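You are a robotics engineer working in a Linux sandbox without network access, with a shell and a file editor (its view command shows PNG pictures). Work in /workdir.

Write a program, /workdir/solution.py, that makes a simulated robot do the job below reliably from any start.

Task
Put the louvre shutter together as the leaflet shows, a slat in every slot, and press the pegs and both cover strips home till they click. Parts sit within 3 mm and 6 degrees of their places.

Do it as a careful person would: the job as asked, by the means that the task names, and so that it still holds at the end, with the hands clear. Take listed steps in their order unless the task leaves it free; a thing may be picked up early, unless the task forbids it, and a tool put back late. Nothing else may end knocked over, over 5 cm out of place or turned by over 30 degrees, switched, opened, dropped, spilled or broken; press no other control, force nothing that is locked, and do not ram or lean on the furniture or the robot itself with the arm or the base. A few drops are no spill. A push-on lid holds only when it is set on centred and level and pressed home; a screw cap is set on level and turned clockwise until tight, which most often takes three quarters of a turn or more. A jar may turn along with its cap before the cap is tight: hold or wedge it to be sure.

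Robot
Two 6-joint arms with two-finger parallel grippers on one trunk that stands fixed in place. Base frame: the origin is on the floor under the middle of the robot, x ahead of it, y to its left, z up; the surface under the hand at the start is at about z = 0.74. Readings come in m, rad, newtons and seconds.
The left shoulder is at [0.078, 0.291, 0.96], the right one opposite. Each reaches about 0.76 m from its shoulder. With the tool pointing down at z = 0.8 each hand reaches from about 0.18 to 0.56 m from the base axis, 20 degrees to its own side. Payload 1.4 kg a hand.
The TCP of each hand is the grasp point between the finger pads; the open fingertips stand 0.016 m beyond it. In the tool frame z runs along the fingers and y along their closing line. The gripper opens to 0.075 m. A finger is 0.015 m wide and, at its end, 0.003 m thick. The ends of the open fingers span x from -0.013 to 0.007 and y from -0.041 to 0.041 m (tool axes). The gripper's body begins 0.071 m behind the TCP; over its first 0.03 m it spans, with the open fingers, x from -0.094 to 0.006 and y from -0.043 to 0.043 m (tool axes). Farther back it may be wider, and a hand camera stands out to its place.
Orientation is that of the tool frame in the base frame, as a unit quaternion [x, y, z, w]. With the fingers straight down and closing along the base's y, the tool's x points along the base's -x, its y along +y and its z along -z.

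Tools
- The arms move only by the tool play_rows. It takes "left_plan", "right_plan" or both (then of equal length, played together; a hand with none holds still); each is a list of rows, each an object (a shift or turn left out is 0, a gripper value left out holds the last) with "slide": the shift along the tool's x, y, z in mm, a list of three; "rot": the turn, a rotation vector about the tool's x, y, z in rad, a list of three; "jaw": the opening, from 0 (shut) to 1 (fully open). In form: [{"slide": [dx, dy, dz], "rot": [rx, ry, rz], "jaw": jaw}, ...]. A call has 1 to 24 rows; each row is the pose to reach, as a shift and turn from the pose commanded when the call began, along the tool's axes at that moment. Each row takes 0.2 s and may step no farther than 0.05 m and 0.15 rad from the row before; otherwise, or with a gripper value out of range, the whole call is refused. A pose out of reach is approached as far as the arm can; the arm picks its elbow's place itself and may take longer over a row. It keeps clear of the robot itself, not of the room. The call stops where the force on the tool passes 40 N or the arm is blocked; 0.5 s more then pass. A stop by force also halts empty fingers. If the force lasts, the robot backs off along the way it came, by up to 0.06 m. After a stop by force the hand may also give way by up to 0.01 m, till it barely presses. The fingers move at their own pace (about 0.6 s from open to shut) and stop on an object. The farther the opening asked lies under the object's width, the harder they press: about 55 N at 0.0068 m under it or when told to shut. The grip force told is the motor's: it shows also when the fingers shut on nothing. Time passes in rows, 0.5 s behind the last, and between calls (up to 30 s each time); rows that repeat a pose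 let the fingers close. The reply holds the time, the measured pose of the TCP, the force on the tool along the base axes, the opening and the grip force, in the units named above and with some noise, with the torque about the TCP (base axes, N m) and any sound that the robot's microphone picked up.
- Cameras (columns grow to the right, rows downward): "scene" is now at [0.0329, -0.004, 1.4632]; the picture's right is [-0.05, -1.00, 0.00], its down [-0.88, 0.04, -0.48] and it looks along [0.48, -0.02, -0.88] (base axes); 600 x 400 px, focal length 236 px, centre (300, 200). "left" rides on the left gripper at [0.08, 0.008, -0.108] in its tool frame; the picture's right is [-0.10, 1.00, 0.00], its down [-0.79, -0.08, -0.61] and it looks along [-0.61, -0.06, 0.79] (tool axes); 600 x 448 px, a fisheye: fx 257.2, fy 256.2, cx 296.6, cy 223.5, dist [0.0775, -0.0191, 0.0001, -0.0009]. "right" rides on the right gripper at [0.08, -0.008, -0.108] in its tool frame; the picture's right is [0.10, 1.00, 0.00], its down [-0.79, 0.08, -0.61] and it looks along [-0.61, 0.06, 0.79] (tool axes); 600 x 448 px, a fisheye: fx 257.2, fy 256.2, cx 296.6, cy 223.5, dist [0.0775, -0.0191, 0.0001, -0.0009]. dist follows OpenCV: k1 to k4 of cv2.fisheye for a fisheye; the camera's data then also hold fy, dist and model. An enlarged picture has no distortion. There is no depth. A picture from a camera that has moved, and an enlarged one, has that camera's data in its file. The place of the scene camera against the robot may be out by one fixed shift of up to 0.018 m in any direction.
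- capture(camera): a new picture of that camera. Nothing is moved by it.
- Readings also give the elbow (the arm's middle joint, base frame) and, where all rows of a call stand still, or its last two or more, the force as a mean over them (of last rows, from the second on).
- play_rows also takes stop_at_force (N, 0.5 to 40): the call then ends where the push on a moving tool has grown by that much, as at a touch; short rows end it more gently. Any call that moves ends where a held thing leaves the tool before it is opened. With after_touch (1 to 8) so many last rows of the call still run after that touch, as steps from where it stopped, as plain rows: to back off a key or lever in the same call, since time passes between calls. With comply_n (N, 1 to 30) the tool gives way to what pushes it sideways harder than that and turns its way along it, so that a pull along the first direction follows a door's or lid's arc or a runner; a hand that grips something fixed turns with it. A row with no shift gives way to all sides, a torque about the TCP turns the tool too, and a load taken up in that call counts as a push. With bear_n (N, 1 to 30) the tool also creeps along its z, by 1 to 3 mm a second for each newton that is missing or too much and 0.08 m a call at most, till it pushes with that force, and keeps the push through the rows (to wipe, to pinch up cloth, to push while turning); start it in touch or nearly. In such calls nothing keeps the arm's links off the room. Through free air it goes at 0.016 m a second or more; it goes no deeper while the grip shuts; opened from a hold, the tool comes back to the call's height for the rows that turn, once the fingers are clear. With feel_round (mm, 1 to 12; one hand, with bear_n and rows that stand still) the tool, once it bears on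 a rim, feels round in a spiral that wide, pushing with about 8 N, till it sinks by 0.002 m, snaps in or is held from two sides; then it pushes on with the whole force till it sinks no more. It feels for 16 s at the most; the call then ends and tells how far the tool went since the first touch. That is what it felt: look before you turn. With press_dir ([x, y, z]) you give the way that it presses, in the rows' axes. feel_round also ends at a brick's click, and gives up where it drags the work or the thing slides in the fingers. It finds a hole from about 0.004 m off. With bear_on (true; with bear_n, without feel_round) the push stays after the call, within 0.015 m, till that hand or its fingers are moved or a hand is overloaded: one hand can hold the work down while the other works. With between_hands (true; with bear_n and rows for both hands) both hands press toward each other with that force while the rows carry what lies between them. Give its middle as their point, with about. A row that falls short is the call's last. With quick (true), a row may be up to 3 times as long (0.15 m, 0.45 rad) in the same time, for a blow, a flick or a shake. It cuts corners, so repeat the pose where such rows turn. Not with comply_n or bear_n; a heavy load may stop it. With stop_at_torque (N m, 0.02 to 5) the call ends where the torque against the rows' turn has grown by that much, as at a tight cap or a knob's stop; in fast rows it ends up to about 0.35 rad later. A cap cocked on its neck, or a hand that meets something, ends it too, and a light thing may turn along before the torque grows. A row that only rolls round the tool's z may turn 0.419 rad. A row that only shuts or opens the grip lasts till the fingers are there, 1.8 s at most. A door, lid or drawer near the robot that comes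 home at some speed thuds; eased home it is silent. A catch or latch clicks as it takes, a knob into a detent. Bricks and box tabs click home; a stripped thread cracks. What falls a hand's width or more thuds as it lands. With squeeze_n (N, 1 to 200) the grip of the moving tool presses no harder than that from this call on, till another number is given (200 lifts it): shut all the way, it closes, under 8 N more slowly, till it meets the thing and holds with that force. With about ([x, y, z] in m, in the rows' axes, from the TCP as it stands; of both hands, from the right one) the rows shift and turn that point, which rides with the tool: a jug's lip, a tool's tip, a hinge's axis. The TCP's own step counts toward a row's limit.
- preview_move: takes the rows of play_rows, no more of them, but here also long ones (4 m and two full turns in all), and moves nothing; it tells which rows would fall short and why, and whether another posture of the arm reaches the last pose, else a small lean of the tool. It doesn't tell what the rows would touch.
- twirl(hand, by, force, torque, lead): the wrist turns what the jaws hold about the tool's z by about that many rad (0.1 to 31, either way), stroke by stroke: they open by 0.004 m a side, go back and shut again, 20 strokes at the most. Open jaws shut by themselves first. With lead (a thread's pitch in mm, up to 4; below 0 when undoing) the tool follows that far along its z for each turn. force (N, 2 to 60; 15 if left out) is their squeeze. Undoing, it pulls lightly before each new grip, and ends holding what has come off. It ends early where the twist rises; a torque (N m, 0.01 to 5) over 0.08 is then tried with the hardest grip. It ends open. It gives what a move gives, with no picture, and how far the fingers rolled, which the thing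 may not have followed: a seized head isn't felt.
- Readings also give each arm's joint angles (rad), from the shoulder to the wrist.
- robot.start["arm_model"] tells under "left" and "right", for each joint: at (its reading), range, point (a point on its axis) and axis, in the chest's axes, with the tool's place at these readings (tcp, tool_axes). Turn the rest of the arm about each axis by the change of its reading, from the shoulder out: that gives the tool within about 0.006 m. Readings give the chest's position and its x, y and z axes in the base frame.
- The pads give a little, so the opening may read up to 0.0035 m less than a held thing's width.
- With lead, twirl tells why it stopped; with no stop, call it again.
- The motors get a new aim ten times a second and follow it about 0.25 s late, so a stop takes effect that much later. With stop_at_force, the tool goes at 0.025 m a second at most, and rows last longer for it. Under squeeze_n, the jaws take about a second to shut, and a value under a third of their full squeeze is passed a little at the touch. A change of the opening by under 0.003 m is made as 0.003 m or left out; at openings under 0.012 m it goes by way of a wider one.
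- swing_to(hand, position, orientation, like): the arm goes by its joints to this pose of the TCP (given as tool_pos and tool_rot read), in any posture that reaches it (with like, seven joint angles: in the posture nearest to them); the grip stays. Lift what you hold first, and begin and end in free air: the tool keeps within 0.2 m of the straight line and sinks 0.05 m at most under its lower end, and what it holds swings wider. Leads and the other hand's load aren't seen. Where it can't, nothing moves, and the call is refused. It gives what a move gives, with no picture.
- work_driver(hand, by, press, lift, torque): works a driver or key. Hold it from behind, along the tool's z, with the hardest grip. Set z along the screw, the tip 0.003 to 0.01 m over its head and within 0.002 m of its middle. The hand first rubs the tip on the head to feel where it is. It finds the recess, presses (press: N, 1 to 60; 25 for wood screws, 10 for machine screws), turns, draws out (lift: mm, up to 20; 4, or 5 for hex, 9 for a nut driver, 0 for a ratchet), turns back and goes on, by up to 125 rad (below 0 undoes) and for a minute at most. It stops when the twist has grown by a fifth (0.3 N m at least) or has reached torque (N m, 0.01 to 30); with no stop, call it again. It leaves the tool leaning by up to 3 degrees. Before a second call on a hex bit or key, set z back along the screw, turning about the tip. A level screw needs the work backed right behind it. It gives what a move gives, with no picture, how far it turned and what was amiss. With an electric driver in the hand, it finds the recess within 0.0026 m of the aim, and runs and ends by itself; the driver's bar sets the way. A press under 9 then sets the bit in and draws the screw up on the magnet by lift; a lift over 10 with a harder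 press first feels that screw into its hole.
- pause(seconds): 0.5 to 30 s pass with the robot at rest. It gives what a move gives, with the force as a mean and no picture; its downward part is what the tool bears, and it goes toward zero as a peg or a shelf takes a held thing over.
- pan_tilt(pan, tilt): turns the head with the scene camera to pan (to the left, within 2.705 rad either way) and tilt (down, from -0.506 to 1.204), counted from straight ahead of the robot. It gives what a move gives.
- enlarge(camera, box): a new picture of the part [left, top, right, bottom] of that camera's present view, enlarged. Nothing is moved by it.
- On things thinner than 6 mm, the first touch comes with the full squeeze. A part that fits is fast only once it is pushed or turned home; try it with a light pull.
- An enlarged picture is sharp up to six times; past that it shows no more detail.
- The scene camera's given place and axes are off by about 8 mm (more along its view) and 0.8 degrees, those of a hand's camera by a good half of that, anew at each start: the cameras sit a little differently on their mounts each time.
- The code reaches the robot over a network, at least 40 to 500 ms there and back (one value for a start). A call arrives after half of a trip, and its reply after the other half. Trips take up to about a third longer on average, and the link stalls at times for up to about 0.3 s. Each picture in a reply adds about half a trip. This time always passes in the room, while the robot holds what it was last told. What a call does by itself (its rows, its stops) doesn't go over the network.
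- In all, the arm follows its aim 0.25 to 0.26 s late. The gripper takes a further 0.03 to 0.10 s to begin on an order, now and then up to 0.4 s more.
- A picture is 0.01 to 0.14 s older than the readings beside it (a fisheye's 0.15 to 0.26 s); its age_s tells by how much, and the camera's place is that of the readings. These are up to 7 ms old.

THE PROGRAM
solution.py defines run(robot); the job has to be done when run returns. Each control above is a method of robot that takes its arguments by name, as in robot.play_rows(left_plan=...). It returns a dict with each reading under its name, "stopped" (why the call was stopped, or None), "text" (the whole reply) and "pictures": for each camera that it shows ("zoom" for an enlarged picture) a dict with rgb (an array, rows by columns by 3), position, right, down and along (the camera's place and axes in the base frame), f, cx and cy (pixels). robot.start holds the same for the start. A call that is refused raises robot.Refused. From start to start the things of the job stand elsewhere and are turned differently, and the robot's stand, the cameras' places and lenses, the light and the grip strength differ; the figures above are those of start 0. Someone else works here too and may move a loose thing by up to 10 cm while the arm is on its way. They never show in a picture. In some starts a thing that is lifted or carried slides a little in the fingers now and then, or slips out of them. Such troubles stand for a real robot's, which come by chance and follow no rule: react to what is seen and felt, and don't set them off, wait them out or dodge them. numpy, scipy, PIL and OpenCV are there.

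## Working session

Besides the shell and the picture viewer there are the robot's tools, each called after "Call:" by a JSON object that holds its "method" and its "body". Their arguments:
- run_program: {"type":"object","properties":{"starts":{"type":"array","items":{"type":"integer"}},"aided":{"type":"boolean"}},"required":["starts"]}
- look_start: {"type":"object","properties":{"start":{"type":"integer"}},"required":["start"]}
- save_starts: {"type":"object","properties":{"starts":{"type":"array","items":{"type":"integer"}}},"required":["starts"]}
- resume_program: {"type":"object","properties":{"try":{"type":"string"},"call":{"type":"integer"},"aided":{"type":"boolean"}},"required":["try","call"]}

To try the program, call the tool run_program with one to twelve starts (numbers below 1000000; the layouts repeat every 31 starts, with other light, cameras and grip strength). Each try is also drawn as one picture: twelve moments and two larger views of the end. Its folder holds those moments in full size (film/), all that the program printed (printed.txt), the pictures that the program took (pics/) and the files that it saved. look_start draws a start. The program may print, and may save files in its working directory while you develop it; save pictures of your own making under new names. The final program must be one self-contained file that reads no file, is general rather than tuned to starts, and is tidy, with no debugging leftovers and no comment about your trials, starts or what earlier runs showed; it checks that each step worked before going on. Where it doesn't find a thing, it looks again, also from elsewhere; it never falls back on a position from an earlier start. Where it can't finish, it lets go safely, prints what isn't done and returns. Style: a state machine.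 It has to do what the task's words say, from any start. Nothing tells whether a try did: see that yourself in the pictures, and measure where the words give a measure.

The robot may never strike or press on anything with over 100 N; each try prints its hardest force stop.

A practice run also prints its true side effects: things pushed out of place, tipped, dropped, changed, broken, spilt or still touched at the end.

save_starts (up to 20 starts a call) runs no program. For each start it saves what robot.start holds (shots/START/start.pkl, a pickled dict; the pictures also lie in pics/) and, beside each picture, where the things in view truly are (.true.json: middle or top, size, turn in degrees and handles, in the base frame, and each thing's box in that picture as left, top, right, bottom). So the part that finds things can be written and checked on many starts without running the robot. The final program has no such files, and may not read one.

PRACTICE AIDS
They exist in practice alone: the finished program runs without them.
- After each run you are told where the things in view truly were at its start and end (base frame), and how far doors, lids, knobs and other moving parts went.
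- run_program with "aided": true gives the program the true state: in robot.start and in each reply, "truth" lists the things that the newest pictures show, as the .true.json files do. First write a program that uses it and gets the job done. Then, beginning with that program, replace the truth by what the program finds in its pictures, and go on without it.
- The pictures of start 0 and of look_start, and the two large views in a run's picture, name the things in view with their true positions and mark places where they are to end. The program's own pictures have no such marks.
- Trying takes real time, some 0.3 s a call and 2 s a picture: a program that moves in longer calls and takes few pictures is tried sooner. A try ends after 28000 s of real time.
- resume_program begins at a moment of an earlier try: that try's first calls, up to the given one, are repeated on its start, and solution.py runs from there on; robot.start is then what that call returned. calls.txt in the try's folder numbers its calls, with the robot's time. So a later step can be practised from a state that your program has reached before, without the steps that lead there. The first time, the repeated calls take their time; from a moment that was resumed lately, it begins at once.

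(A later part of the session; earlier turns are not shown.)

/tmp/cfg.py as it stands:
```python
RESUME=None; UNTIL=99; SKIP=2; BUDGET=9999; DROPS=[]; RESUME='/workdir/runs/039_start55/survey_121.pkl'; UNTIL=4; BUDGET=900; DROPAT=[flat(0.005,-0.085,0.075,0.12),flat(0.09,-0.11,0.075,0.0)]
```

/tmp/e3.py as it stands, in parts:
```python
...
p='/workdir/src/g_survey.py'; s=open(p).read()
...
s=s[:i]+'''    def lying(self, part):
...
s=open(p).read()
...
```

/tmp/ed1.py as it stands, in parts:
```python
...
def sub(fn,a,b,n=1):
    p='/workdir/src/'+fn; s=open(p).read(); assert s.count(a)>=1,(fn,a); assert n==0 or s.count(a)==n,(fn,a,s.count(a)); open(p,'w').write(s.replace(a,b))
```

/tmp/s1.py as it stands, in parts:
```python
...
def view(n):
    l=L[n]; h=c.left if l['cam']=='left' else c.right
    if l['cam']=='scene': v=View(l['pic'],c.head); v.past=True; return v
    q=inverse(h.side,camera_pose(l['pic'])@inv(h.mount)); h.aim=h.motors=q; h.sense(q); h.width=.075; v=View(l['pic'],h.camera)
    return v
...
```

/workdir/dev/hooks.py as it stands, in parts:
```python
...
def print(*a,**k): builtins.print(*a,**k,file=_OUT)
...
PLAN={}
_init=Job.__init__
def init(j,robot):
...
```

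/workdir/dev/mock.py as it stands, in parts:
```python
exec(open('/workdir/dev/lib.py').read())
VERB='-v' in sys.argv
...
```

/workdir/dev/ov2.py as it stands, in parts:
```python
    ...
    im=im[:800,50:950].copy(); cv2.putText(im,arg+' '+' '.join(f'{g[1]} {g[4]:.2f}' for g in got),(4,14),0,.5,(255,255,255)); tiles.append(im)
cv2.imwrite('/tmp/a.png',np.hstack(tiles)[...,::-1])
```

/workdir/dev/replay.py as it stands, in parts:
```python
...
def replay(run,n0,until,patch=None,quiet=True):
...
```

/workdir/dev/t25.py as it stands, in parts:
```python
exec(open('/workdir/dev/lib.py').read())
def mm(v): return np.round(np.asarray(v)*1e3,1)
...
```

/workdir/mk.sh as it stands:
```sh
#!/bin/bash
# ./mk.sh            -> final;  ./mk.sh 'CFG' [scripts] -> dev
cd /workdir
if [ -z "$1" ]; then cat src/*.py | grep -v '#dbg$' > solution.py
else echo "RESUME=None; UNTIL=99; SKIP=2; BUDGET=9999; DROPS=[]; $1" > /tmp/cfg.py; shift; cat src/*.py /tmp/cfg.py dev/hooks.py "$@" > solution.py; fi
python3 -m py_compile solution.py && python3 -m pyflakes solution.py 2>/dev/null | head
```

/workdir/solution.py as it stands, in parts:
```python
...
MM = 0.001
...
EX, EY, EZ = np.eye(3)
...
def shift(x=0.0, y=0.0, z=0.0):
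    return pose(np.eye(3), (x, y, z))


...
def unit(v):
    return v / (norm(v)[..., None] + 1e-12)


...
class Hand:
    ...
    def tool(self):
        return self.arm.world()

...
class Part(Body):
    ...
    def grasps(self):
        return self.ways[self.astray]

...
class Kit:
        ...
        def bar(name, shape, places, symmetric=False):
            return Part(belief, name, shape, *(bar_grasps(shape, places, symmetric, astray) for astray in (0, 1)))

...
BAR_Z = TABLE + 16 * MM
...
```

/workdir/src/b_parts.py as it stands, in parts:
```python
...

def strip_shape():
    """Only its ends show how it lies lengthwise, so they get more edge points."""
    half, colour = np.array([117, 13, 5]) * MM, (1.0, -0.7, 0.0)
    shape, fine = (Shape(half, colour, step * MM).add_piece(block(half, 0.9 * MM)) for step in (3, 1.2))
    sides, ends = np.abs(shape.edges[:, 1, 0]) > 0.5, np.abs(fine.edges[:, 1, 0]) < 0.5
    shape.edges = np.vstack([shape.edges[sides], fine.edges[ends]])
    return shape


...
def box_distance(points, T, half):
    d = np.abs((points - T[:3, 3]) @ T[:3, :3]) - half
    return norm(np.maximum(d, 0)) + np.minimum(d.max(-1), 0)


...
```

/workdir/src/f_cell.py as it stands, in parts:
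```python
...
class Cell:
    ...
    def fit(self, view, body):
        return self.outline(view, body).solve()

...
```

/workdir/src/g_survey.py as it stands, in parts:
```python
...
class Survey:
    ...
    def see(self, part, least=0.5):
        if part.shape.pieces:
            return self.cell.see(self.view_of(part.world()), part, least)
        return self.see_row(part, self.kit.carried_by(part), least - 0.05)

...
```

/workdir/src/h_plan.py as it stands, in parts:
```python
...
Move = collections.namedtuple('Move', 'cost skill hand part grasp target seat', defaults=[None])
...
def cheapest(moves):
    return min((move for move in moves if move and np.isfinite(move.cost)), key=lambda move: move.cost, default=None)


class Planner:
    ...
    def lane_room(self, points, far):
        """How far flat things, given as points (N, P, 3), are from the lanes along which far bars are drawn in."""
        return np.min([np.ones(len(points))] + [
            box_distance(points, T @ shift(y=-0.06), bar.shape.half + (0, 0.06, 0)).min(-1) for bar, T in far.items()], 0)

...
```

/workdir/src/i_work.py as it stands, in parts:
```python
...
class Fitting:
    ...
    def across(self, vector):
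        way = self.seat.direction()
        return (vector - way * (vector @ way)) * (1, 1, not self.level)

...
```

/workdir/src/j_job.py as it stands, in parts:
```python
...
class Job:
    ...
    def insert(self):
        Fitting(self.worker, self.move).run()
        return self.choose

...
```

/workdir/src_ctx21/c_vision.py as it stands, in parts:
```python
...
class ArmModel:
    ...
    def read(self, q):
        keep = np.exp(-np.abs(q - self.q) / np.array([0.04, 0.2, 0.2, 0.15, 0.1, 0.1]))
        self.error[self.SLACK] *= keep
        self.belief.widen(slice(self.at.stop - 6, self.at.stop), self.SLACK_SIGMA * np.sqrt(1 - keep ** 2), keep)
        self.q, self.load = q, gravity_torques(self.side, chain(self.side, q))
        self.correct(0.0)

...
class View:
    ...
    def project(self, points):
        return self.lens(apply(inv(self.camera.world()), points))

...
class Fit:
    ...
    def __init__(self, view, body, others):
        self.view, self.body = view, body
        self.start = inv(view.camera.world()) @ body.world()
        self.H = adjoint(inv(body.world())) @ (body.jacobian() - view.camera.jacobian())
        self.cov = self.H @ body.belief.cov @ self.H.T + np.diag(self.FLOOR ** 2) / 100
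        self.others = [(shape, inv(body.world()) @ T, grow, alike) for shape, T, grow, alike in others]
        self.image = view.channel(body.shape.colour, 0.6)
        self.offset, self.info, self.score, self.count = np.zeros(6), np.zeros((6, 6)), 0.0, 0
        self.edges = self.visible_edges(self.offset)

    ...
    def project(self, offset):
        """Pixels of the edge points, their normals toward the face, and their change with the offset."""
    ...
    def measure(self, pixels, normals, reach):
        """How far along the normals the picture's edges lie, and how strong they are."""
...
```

```bash
cd /workdir; cut -c1-420 runs/040_start55/out.txt; python3 - <<'E'
from PIL import Image
import glob
ps=sorted(glob.glob('runs/040_start55/pics/*.png'),key=lambda s:int(s.split('/')[-1].split('_')[0])); print([p.split('/')[-1] for p in ps])
E
```

```text
LIES stile [(-29, 0.43, 0, [446.0, -260.0, 756.0], 0.53), (120, 0.92, 1, [445.0, -259.0, 756.0], 0.53), (17, 0.56, 2, [446.0, -260.0, 756.0], 0.53), (159, 0.95, 3, [445.0, -259.0, 756.0], 0.53), (-92, 0.27, 0, [446.0, -261.0, 756.0], -2.6), (96, 0.79, 1, [445.0, -259.0, 756.0], -2.61), (18, 0.56, 2, [446.0, -260.0, 756.0], -2.61), (136, 0.93, 3, [445.0, -259.0, 756.0], -2.61)]
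121 SURVEY 108 s; missing [] wider0.70>0.71 stile:0.90/427/2.8 rail:0.74/182/0.3 rail:0.90/180/2.0 peg holder:0.83/188/0.1 row:0.72/176,0.87/176,0.77/176,0.85/173 slat:0.72/176/0.1 slat:0.80/176/0.3 slat:0.81/176/0.3 slat:0.86/176/0.4 slat:0.76/176/0.5 slat:0.84/176/0.6 slat:0.78/176/0.6 slat:0.85/173/0.7 slat:0.85/173/0.8 row:0.93/111,0.94/208 strip:0.93/111/0.4 strip:0.94/208/1.6 rail:0.96/180/0.2 rail:0.71/182/0.3
=== 128 t=0 wall=563 seat 3 right stile tip 2.7 roll 0.0 taken [-60.   0.  16.] lean [0.25 0.  ]
130 r look stile:0.96/235/1.0
132 r look stile:0.96/174/0.7
133 r at grasp [ 7.6  1.5  0.8 -7.6 13.3  7.2] F [ 0.1 -0.8  0.6] w 47.7
route [-0.037 -0.007 -0.002 -0.003 -0.084] 5 -0.002
137 r look held stile:0.94/108/1.4
139 r laid [ 2.1  1.8 -1.1 -6.2  2.4  0.1] F [-0.8 -1.8  2.7] w 31.6
LIES stile [(195, 0.92, 0, [476.0, -38.0, 755.0], 0.27)]
145 SURVEY 28 s; missing [] wider0.83>0.84 stile:0.90/429/1.4 rail:0.72/182/0.3 rail:0.94/180/0.4 peg holder:0.84/188/0.1 row:0.71/176,0.88/176,0.78/176,0.86/173 slat:0.71/176/0.1 slat:0.80/176/0.2 slat:0.82/176/0.2 slat:0.88/176/0.4 slat:0.76/176/0.4 slat:0.86/176/0.5 slat:0.78/176/0.5 slat:0.83/173/0.6 slat:0.87/173/0.5 row:0.93/113,0.95/208 strip:0.93/113/0.3 strip:0.95/208/1.4 stile:0.89/463/1.8 stile:0.93/463/0.
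=== 153 t=347.1 wall=659 seat 3 right stile insert 3.0 roll 0.0 taken [-30.   0.   8.] lean [0.25 0.  ]
156 r look stile:0.95/286/1.1
158 r look stile:0.97/272/0.1
159 r at grasp [ 1.8  1.9  1.7 -4.   3.1  2.7] F [-1.6 -1.1 -0.3] w 47.7
162 FORCED DROP stile [377.6 -88.  831.9]
Setback: forced drop
DROP stile [379.4 -87.3 836.8]
LIES stile [(-105, 0.21, 0, [798.0, -228.0, 756.0], 2.89), (-19, 0.42, 1, [798.0, -230.0, 756.0], 2.89), (-35, 0.37, 2, [798.0, -228.0, 756.0], 2.89), (-35, 0.37, 3, [798.0, -230.0, 756.0], 2.89), (-70, 0.31, 0, [797.0, -228.0, 756.0], -0.25), (-42, 0.32, 1, [798.0, -230.0, 756.0], -0.25), (-37, 0.36, 2, [798.0, -228.0, 756.0], -0.25), (-35, 0.37, 3, [798.0, -230.0, 756.0], -0.25), (186, 0.96, 0, [380.0, -90.0, 789.0
167 SURVEY 166 s; missing [] wider0.75>0.75 stile:0.90/428/1.2 rail:0.65/182/0.7 rail:0.60/180/0.3 peg holder:0.86/188/0.0 row:0.71/176,0.88/176,0.78/176,0.87/173 slat:0.71/176/0.1 slat:0.80/176/0.1 slat:0.82/176/0.2 slat:0.88/176/0.3 slat:0.77/176/0.3 slat:0.86/176/0.4 slat:0.78/176/0.5 slat:0.82/173/0.5 slat:0.87/173/0.4 row:0.93/117,0.94/208 strip:0.93/117/0.2 strip:0.94/208/1.2 stile:0.64/301/4.7 wider0.21>0.24 s
=== 177 t=385.4 wall=884 seat 3 right stile lay! 2.1 roll 0.0 taken [ 0.  0. 16.] lean [0. 0.]
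179 r look stile:0.95/230/1.3
181 r look stile:0.97/181/0.7
182 r at grasp [-0.2 -1.1  3.   8.4 -3.3  2. ] F [ 0.5 -0.8  0.3] w 47.7
186 r look held stile:0.93/147/1.4
188 r laid [ 0.7  0.5 -0.8 -4.4  0.1  3.2] F [0.2 0.7 3. ] w 35.7
192 r look stile:0.97/217/0.8
END [1, 1, 1, 0, 0, 0, 0, 0, 0, 0, 0, 0, 0, 0, 0, 0, 0, 0, 0]
wall calls/pics [166. 190.] cpu 153
['146_scene.png', '147_zoom.png', '148_zoom.png', '149_zoom.png', '150_zoom.png', '151_zoom.png', '153_zoom.png', '155_right.png', '157_right.png', '163_right.png', '172_scene.png', '173_zoom.png', '174_zoom.png', '175_zoom.png', '176_zoom.png', '177_zoom.png', '178_zoom.png', '179_zoom.png', '182_right.png', '185_right.png', '196_scene.png', '197_zoom.png', '198_zoom.png', '199_zoom.png', '200_zoom.png', '201_zoom.png', '202_zoom.png', '204_zoom.png', '206_zoom.png', '208_zoom.png', '210_right.png', '212_right.png', '217_right.png', '224_right.png']
```

View /workdir/runs/040_start55/film.png

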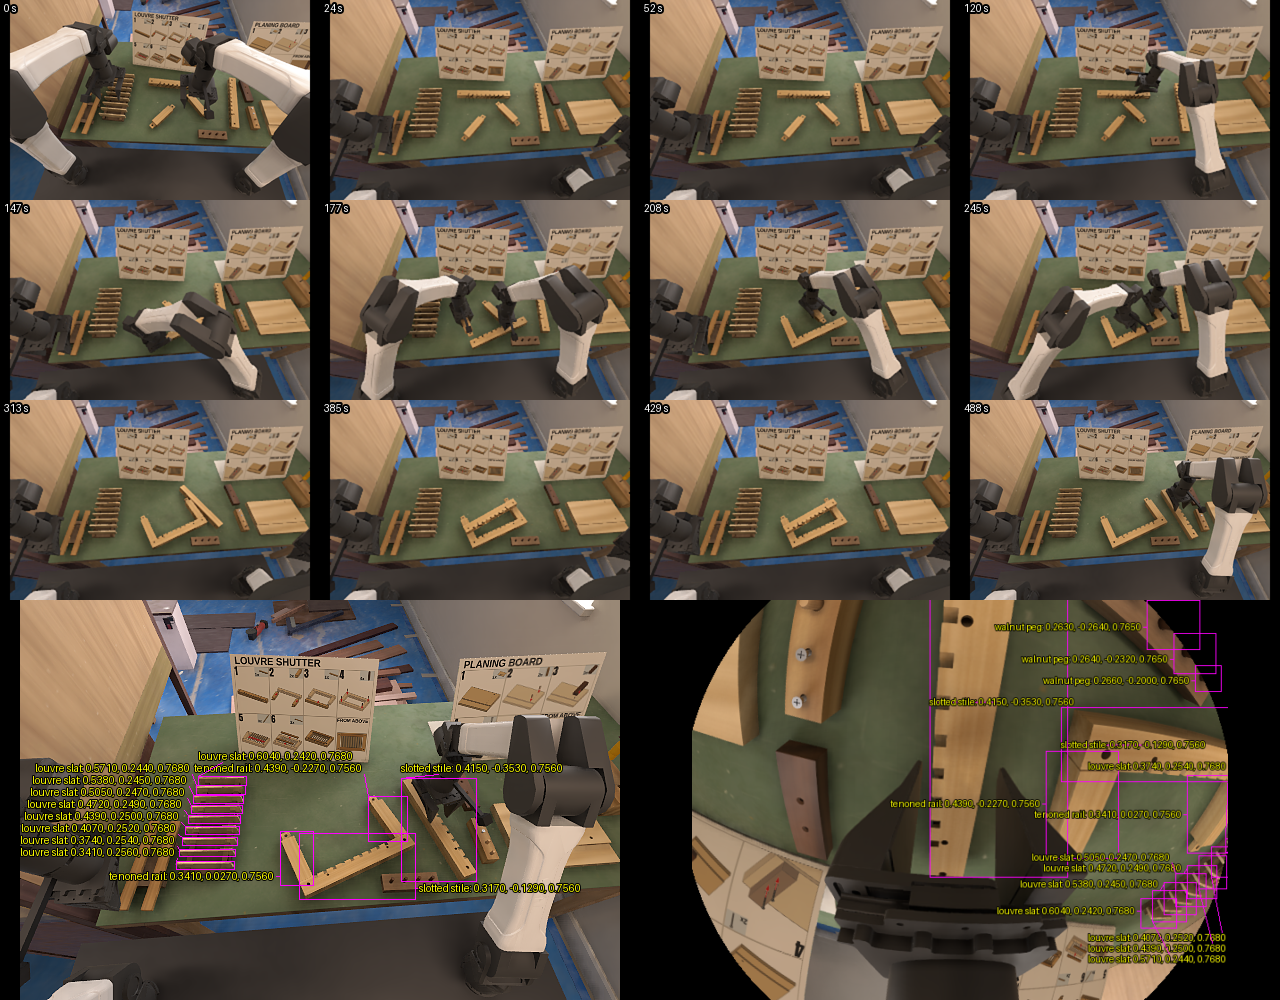

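```bash
cd /workdir && cat > dev/t26.py <<'E'
import sys,glob
sys.path.insert(0,'/workdir/dev'); from replay import *
def patch(G,j):
    N=dict(G)
    for f in sorted(glob.glob('/workdir/src/[bcf]_*.py')): exec(open(f).read(),N)
    import types
    def re(f): return types.FunctionType(f.__code__,G,f.__name__,f.__defaults__,f.__closure__)
    for c,ms in (('Cell',('outline','see')),('Fit',('visible_edges',)),('View',('__init__',))):
        for m in ms: setattr(G[c],m,re(getattr(N[c],m)))
    G['PALE']=N['PALE']; j.cell.overview.anchored=set()
    for p in j.kit.strips: p.shape.edges=N['strip_shape']().edges
for a in sys.argv[1:]:
    r,n0,n=a.split(':'); print('#####',a)
    try: replay(r,int(n0),int(n),patch,quiet=False)
    except Exception as e: print('ERR',repr(e))
E
(python3 dev/t26.py 039_start45:727:750 039_start44:781:800 > /tmp/o1.txt 2>&1 & python3 dev/t26.py 039_start53:601:625 > /tmp/o2.txt 2>&1; wait); cut -c1-200 /tmp/o1.txt | head -70; cut -c1-200 /tmp/o2.txt | head -40; echo OLD; sed -n '/^=== 727/,/^75[0-9]/p' runs/039_start45/out.txt | cut -c1-200 | head -24;  sed -n '/^=== 601/,/^62[5-9]/p' runs/039_start53/out.txt | cut -c1-200 | head -24
```

```text
##### 039_start45:727:750
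=== 727 t=0 wall=0 seat 18 left strip insert 2.1 roll 0 taken [66.4 -0.  14.9] lean [-0.58  0.  ]
730 l look strip:0.97/208/0.3
732 l look strip:0.93/208/0.3
733 l at grasp [ 1.  -0.3 -0.4 -1.9  4.2  4.2] F [-0.4  0.4  1.1] w 37.8
736 l look strip:0.86/197/2.8
738 l look held strip:0.81/132/3.1 stile:0.92/98/1.8 stile:0.55/32/0.4 rail:0.95/44/0.3 rail:0.99/49/0.2
740 l look strip:0.63/94/0.3 stile:0.95/67/0.5 stile:0.48/10/0.1 rail:0.92/37/0.1 rail:0.93/27/0.0
740 l ready [-3.2 -0.6  2.3 -1.1 -0.3  0.8] F [ 0.3 -0.2 -0.7] w 24.8
742 l look strip:0.78/85/0.2 stile:0.72/112/5.1 stile:0.71/15/0.2 rail:0.88/27/0.2 rail:0.90/37/0.1
742 l ready [ -1.6 -16.5   0.9  -1.   -5.5   0.7] F [ 0.4  0.9 -0.3] w 24.8
Setback: 744
Traceback (most recent call last):
  File "sol", line 2743, in run
  File "sol", line 2871, in insert
  File "sol", line 2535, in run
  File "sol", line 2613, in line_up
  File "sol", line 2568, in look
  File "sol", line 2215, in look
  File "sol", line 1310, in hand_view
  File "sol", line 3011, in picture
  File "sol", line 1299, in picture
  File "/workdir/dev/replay.py", line 23, in f
    l=pics[n]; assert l['cam']==a['camera'],(n,l['cam'],a)
      ~~~~^^^
KeyError: 744

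Setback: 745
Traceback (most recent call last):
  File "sol", line 2743, in run
  File "sol", line 3063, in survey
  File "sol", line 2764, in survey
  File "sol", line 1425, in __init__
  File "sol", line 1319, in scene_view
  File "sol", line 3011, in picture
  File "sol", line 1299, in picture
  File "/workdir/dev/replay.py", line 23, in f
    l=pics[n]; assert l['cam']==a['camera'],(n,l['cam'],a)
      ~~~~^^^
KeyError: 745

route [-0.005 -0.012 -0.009 -0.034 -0.089] 71 -0.005
Setback: 746
Traceback (most recent call last):
  File "sol", line 2743, in run
  File "sol", line 3063, in survey
  File "sol", line 2764, in survey
  File "sol", line 1425, in __init__
  File "sol", line 1319, in scene_view
  File "sol", line 3011, in picture
  File "sol", line 1299, in picture
  File "/workdir/dev/replay.py", line 23, in f
    l=pics[n]; assert l['cam']==a['camera'],(n,l['cam'],a)
      ~~~~^^^
KeyError: 746

route [-0.005 -0.014 -0.01  -0.034 -0.089] 71 -0.005
Setback: 747
Traceback (most recent call last):
  File "sol", line 2743, in run
  File "sol", line 3063, in survey
  File "sol", line 2764, in survey
  File "sol", line 1425, in __init__
  File "sol", line 1319, in scene_view
  File "sol", line 3011, in picture
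  File "sol", line 1299, in picture
  File "/workdir/dev/replay.py", line 23, in f
    l=pics[n]; assert l['cam']==a['camera'],(n,l['cam'],a)
      ~~~~^^^
KeyError: 747
##### 039_start53:601:625
=== 601 t=0 wall=0 seat 18 left strip insert 2.5 roll 0 taken [-64.6   0.   15.1] lean [0.48 0.  ]
604 l look strip:0.96/208/0.3
606 l look strip:0.93/208/0.3
607 l at grasp [-0.6 -0.6  0.2 -2.6 -1.5  0.9] F [-0.7 -0.7 -0.1] w 37.8
610 l look strip:0.92/198/0.4
route [-0.028 -0.028 -0.018 -0.007 -0.072] 71 -0.005
613 l look held strip:0.87/154/0.6 stile:0.93/100/0.5 stile:0.62/40/0.2 rail:0.96/39/0.3 rail:0.97/58/0.1
615 l look strip:0.75/91/0.2 stile:0.96/68/0.4 stile:0.38/15/0.0 rail:0.92/30/0.1 rail:0.96/63/0.1
615 l ready [-1.9  0.7  1.1 -0.9 -0.2  0.5] F [-0.1  0.1 -1.1] w 24.9
617 l look strip:0.77/90/0.2 wider0.56>0.69 stile:0.56/98/3.0 stile:0.24/23/1.1 rail:0.77/18/2.6 rail:0.95/70/1.1
617 l ready [ -0.6 -14.8  -0.1  -2.   -5.2   1. ] F [ 0.3 -0.7 -0.5] w 24.9
Setback: 619
Traceback (most recent call last):
  File "sol", line 2743, in run
  File "sol", line 2871, in insert
  File "sol", line 2535, in run
  File "sol", line 2613, in line_up
  File "sol", line 2568, in look
  File "sol", line 2215, in look
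  File "sol", line 1310, in hand_view
  File "sol", line 3011, in picture
  File "sol", line 1299, in picture
  File "/workdir/dev/replay.py", line 23, in f
    l=pics[n]; assert l['cam']==a['camera'],(n,l['cam'],a)
      ~~~~^^^
KeyError: 619

Setback: 620
Traceback (most recent call last):
  File "sol", line 2743, in run
  File "sol", line 3063, in survey
  File "sol", line 2764, in survey
  File "sol", line 1425, in __init__
  File "sol", line 1319, in scene_view
  File "sol", line 3011, in picture
  File "sol", line 1299, in picture
  File "/workdir/dev/replay.py", line 23, in f
    l=pics[n]; assert l['cam']==a['camera'],(n,l['cam'],a)
      ~~~~^^^
OLD
=== 727 t=1160.2 wall=3154 seat 18 left strip insert 2.1 roll 0 taken [66.4 -0.  14.9] lean [-0.58  0.  ]
730 l look strip:0.97/176/0.2
732 l look strip:0.93/176/0.2
733 l at grasp [ 1.  -0.3 -0.6 -1.6  4.4  4. ] F [-0.4  0.4  1.1] w 37.8
736 l look strip:0.86/165/2.7
738 l look held strip:0.82/109/1.7 stile:0.93/97/1.8 wider0.30>0.58 stile:0.30/77/0.4 rail:0.95/44/0.1 rail:0.98/49/0.4 wider0.76>0.77
740 l look strip:0.96/55/1.2 stile:0.94/65/0.7 wider0.15>0.83 stile:0.83/53/16.9 rail:0.86/39/3.8 rail:0.91/21/1.0
740 l ready [-1.5 17.2  1.3 -0.2  0.   0.2] F [ 0.3 -0.2 -0.7] w 24.8
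742 l look strip:0.97/58/0.3 wider0.24>0.93 stile:0.24/89/0.7 stile:0.83/53/1.1 rail:0.78/36/1.5 rail:0.89/32/0.1 wider0.56>0.59
742 l ready [-0.1  1.3  0.1 -0.3  0.5  0.2] F [ 0.4  0.9 -0.3] w 24.8
743 l slide 0.0 1 8.2 [-0.3  0.7  1.9 -2.7 -3.2  0.8] F [ 0.  -0.1  1.3] w 24.8
744 l slide 0.5 1 8.5 [-0.1  0.9  2.1 -3.3 -5.4  2.4] F [-0.6 -0.2  2.1] w 24.8
745 l slide 1.7 5 8.5 [ 0.7 -0.6  1.3 -0.  -3.7 -0. ] F [-0.6 -0.1 -0.4] w 24.8
746 l slide 2.9 5 7.5 [ 0.4 -1.7  0.7  4.1 -0.   5.6] F [-0.1  0.   0.8] w 24.8
747 l slide 2.9 1 7.2 [ 0.6 -0.9  0.6  2.2 -0.1  3. ] F [-0.6 -0.1  3.8] w 24.8
748 l slide 4.0 5 7.8 [ 0.7 -0.9  0.8  0.5 -1.3  0.7] F [-1.   0.9  3.4] w 24.8
749 l look strip:0.92/42/0.8 stile:0.61/114/16.9 wider0.28>0.66 stile:0.28/61/0.3 rail:0.85/22/0.5 rail:0.87/47/0.5 wider0.73>0.73
   miss [-16.  -9.   0.] 7.8
752 l look held strip:0.84/133/0.9 stile:0.92/59/0.4 wider0.22>0.58 stile:0.22/71/0.3 rail:0.95/50/0.1 rail:0.98/42/0.1 wider0.70>0.71
=== 601 t=1059.8 wall=2824 seat 18 left strip insert 2.5 roll 0 taken [-64.6   0.   15.1] lean [0.48 0.  ]
604 l look strip:0.96/176/0.2
606 l look strip:0.92/176/0.2
607 l at grasp [-0.6 -0.6  0.  -2.1 -1.5  0.6] F [-0.7 -0.7 -0.1] w 37.8
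610 l look strip:0.92/166/0.4
route [-0.028 -0.028 -0.018 -0.007 -0.072] 71 -0.005
613 l look held strip:0.85/117/0.4 stile:0.93/99/0.5 wider0.46>0.51 stile:0.46/88/1.0 rail:0.96/39/0.2 rail:0.97/55/0.3
615 l look strip:0.95/51/0.1 stile:0.96/71/0.3 wider0.21>0.73 stile:0.73/60/14.4 rail:0.84/31/3.1 rail:0.96/57/0.9
615 l ready [-1.2 16.   1.1 -0.5  0.1  0.3] F [-0.1  0.1 -1.1] w 24.9
617 l look strip:0.97/45/0.0 wider0.19>0.54 stile:0.19/82/0.7 stile:0.78/66/0.4 rail:0.83/27/0.5 rail:0.98/68/0.3 wider0.63>0.64
617 l ready [ 0.   1.2  0.  -0.5  0.4  0.3] F [ 0.3 -0.7 -0.5] w 24.9
618 l slide 0.0 1 7.4 [-0.5 -0.6  0.9 -1.   0.   0.5] F [ 0.3 -0.1  2.2] w 24.9
619 l slide 0.5 1 7.2 [-0.5 -1.1  0.9  0.2 -0.   0.4] F [-0.2 -0.2  3. ] w 24.9
620 l slide 1.7 5 8.3 [-0.2 -1.5  1.3  0.3 -1.2  0.5] F [ 1.4 -1.4  0.3] w 24.9
621 l slide 2.9 5 7.8 [-0.2 -1.7  1.   0.4 -0.   0.7] F [ 1.2 -0.8  2.8] w 24.9
622 l slide 4.0 5 8.6 [ 0.3 -2.2  1.6  1.5 -4.7  2.7] F [ 2.1 -0.8  4.2] w 24.9
623 l look strip:0.95/38/0.3 wider0.54>0.58 stile:0.54/109/14.0 stile:0.84/58/4.1 rail:0.72/20/2.4 rail:0.98/70/0.5
   miss [ 1.3  0.7 -0. ] 7.7
626 l look held strip:0.93/96/0.6 wider0.12>0.80 stile:0.80/68/18.1 wider0.40>0.45 stile:0.40/93/0.9 rail:0.95/25/0.8 rail:0.97/62/0.6
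```

```bash
cd /workdir && cat > dev/t27.py <<'E'
import sys,glob,numpy as np,cv2
sys.argv=sys.argv[:1]+[]; exec(open('/workdir/dev/t26.py').read())
ims=[]
def one(r,n0,ns):
    def p(G,j):
        patch(G,j); see=G['Cell'].see
        def see2(c,view,body,*a,**k):
            if G['NCALL'][0] in ns and body.name=='strip':
                f=c.fit(view,body); im=cv2.resize(np.uint8(view.rgb),None,fx=2,fy=2,interpolation=cv2.INTER_CUBIC)
                px,n,J=f.project(f.offset); w,s=f.measure(px,n,3)
                for u,x,b in zip(px,w,s): cv2.circle(im,tuple(np.round((u+.5)*2-.5).astype(int).tolist()),1,(0,255,0) if b>0 and abs(x)<1 else (255,0,0),-1)
                ims.append(im[:700,300:900]); print(G['NCALL'][0],f.score,f.count,f.offset*1e3)
            return see(c,view,body,*a,**k)
        G['Cell'].see=see2
    replay(r,n0,max(ns),p)
one('039_start45',727,(738,740)); one('039_start53',601,(613,615))
cv2.imwrite('/tmp/a.png',np.vstack([np.hstack(ims[:2]),np.hstack(ims[2:])])[...,::-1])
E
python3 dev/t27.py
```

```text
738 0.8087457993006837 132 [  3.0429   0.1418  -0.4061   0.1921 -17.4125   2.4067]
740 0.6321192345796104 94 [ 0.0456  0.1345 -0.3011  0.0237  2.1291  1.4074]
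613 0.8696548203609589 154 [ 0.5317  0.1438 -0.2677  1.6111 -2.4379  1.413 ]
615 0.7473193123018319 91 [-0.1657 -0.017  -0.0028  0.4351  1.4391  0.6643]
```

View /tmp/a.png

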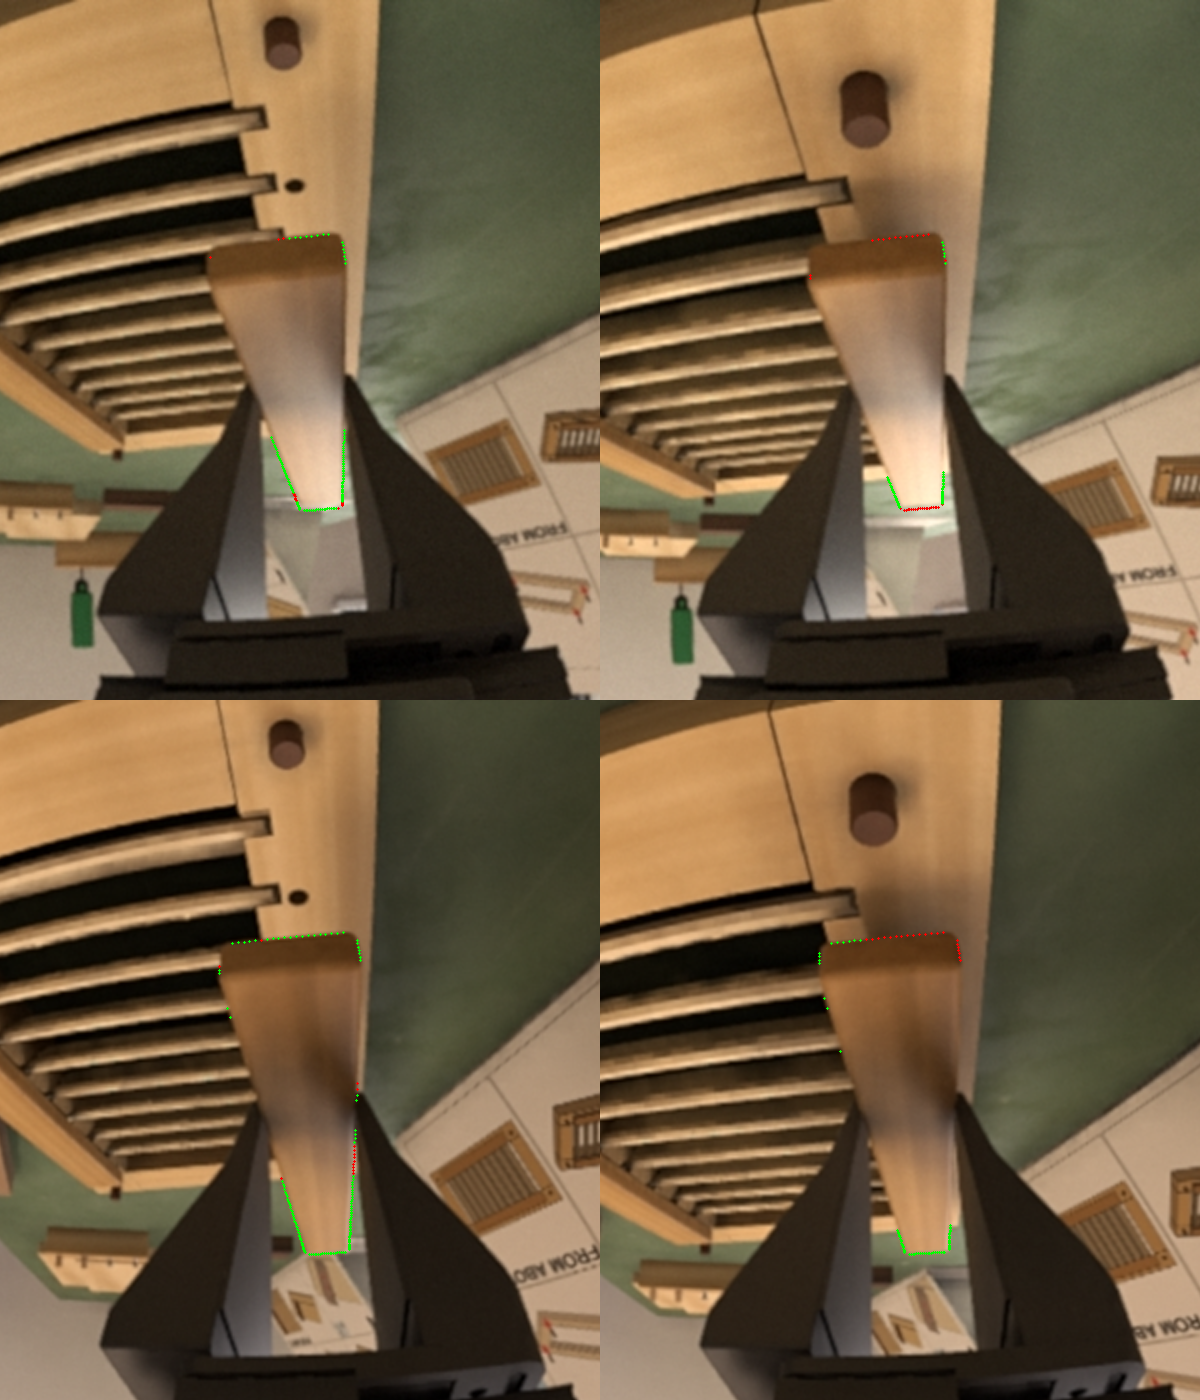

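```bash
cd /workdir && grep -n '.\{121,\}' src/*.py | grep -v '#dbg$'; for d in runs/039_*; do echo -n "$(basename $d) $(grep '^===' $d/out.txt | tail -1 | grep -o 'wall=[0-9]*') $(tail -1 $d/out.txt) | "; echo; done
```

```text
src/b_parts.py:261:    """A peg is held by its head; on one that has fallen over, the fingers lean toward its tip unless it is only moved."""
src/h_plan.py:177:        return cheapest([Move(costs.min(), 'insert', hand, part, None, target @ part.grasps.turns[costs.argmin()], seat)])
src/h_plan.py:305:            box_distance(points, T @ shift(y=-0.06), bar.shape.half + (0, 0.06, 0)).min(-1) for bar, T in far.items()], 0)
src/i_work.py:444:        self.bias = probe * unit(self.across(hand.tool()[:3, 0])) * (not self.level) - low * unit(self.across(EZ)) * slat
src/i_work.py:475:            stride = MM if stuck else np.clip(2 * (before - after), 3 * MM, 15 * MM if force < most or not most else 4 * MM)
src/j_job.py:45:        self.lookouts = self.LOOKOUTS + [(x + ahead, y, BAR_Z + 0.01) for x, y, _ in places for ahead in (0.06, -0.05, 0)]
039_start31 wall=3126 wall calls/pics [2278.  621.] cpu 140 | 
039_start38 wall=3349 wall calls/pics [2368.  763.] cpu 140 | 
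039_start44 wall=4254 wall calls/pics [3639.  922.] cpu 242 | 
039_start45 wall=4244 wall calls/pics [3132.  725.] cpu 342 | 
039_start50 wall=2671 wall calls/pics [1860.  535.] cpu 144 | 
039_start52 wall=3484 wall calls/pics [2584.  704.] cpu 137 | 
039_start53 wall=4215 wall calls/pics [3437.  787.] cpu 361 | 
039_start54 wall=3930 wall calls/pics [2882.  649.] cpu 261 | 
039_start55 wall=2436 wall calls/pics [1421.  444.] cpu 760 | 
039_start57 wall=4166 wall calls/pics [2973.  933.] cpu 189 | 
039_start58 wall=3333 wall calls/pics [2444.  619.] cpu 177 | 
039_start59 wall=3024 wall calls/pics [2228.  607.] cpu 123 | 
```

```bash
cd /workdir && python3 - <<'E'
exec(open('/tmp/ed1.py').read())
sub('b_parts.py','"""A peg is held by its head; on one that has fallen over, the fingers lean toward its tip unless it is only moved."""','"""A peg is held by its head; on one that has fallen over, the fingers lean toward its tip to seat it."""')
sub('h_plan.py',"""        return cheapest([Move(costs.min(), 'insert', hand, part, None, target @ part.grasps.turns[costs.argmin()], seat)])""","""        target = target @ part.grasps.turns[costs.argmin()]
        return cheapest([Move(costs.min(), 'insert', hand, part, None, target, seat)])""")
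sub('h_plan.py',"""        return np.min([np.ones(len(points))] + [
            box_distance(points, T @ shift(y=-0.06), bar.shape.half + (0, 0.06, 0)).min(-1) for bar, T in far.items()], 0)""","""        lanes = [(T @ shift(y=-0.06), bar.shape.half + (0, 0.06, 0)) for bar, T in far.items()]
        return np.min([np.ones(len(points))] + [box_distance(points, *lane).min(-1) for lane in lanes], 0)""")
sub('i_work.py',"""        self.bias = probe * unit(self.across(hand.tool()[:3, 0])) * (not self.level) - low * unit(self.across(EZ)) * slat
""","""        aside, up = unit(self.across(hand.tool()[:3, 0])), unit(self.across(EZ))
        self.bias = probe * aside * (not self.level) - low * up * slat
""")
sub('i_work.py',"""            stride = MM if stuck else np.clip(2 * (before - after), 3 * MM, 15 * MM if force < most or not most else 4 * MM)
""","""            longest = 15 * MM if force < most or not most else 4 * MM
            stride = MM if stuck else np.clip(2 * (before - after), 3 * MM, longest)
""")
sub('j_job.py',"""        self.lookouts = self.LOOKOUTS + [(x + ahead, y, BAR_Z + 0.01) for x, y, _ in places for ahead in (0.06, -0.05, 0)]
""","""        near = [(x + ahead, y, BAR_Z + 0.01) for x, y, _ in places for ahead in (0.06, -0.05, 0)]
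        self.lookouts = self.LOOKOUTS + near
""")
E
./mk.sh && grep -n -E 'SEEN|NCALL|say\(|mm\(|on_drop|traceback|dbg' solution.py; awk 'length>120' solution.py | wc -l; (timeout 200 python3 dev/mock.py 5 -d | tail -3 & timeout 200 python3 dev/mock.py 8 -s | tail -3; wait); ls dev | tr '\n' ' '; ls shots | tr '\n' ' '
```

```text
0
RECOVERED peg
MARGIN -8.0 False
SETBACK no hand can bring a peg to its place
   inspect strip 2.2 0.0 0 0 0
seat 18 t=865 n=418 tamp right strip True 1.1
The shutter is together.
base0.py bl1.py bl2.py bl3.py c1.py c2.py cal.py calls.py drops.py e1.py e2.py e3.py e4.py e5.py e6.py e7.py f1.py fall.py fall2.py ff.py ff2.py ffdump.py fr1.py fr2.py fr3.py fr4.py g1.py g2.py gap.py ho1.py hooks.py j0.py jt.py k0.py lag1.py lag2.py lag3.py lay2.py lib.py m1.py m2.py m3.py mock.py mockbase.py mockst.py ov.py ov2.py p0.py pg.py pic.py pv1.py q1.py rack.py replay.py s1.py s2.py seat.sh show.py sl1.py sl2.py sl3.py sl4.py st1.py st2.py st3.py stray.py sum.py surv_t.py surv_t2.py t1.py t10.py t11.py t12.py t13.py t19.py t2.py t20.py t21.py t22.py t23.py t24.py t25.py t26.py t27.py t3.py t30.py t31.py t32.py t4.py t5.py t6.py t7.py t8.py t9.py t_ik.py tr.py vis0.py wr1.py x1.py 0 1 10 11 12 13 14 15 16 17 18 19 2 20 21 22 23 24 25 26 27 28 29 3 30 4 5 6 7 8 9 
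```

```bash
cd /workdir && sed 's#/workdir/src/#/workdir/src_039/#' dev/lib.py > /tmp/lib039.py && sed 's#/workdir/dev/lib.py#/tmp/lib039.py#' dev/mock.py > /tmp/mock039.py && (timeout 200 python3 /tmp/mock039.py 8 -s | grep -v inspect | tail -6 > /tmp/o1.txt & timeout 200 python3 dev/mock.py 8 -s | grep -v inspect | tail -6 > /tmp/o2.txt; wait); cat /tmp/o1.txt; echo; cat /tmp/o2.txt
```

```text
seat 5 t=279 n=127 tamp left peg True 0.4
seat 6 t=299 n=138 insert right peg True 0.7
seat 6 t=335 n=156 tamp right peg True 0.3
RECOVERED peg
MARGIN -8.0 False
SETBACK no hand can bring a peg to its place

seat 5 t=279 n=127 tamp left peg True 0.4
seat 6 t=299 n=138 insert right peg True 0.7
seat 6 t=335 n=156 tamp right peg True 0.3
RECOVERED peg
MARGIN -8.0 False
SETBACK no hand can bring a peg to its place
```

```bash
cd /workdir && ./mk.sh 'BUDGET=4700' && rm -rf src_041 && cp -r src src_041 && rm -rf /tmp/held_strip
```

```text
(no output)
```

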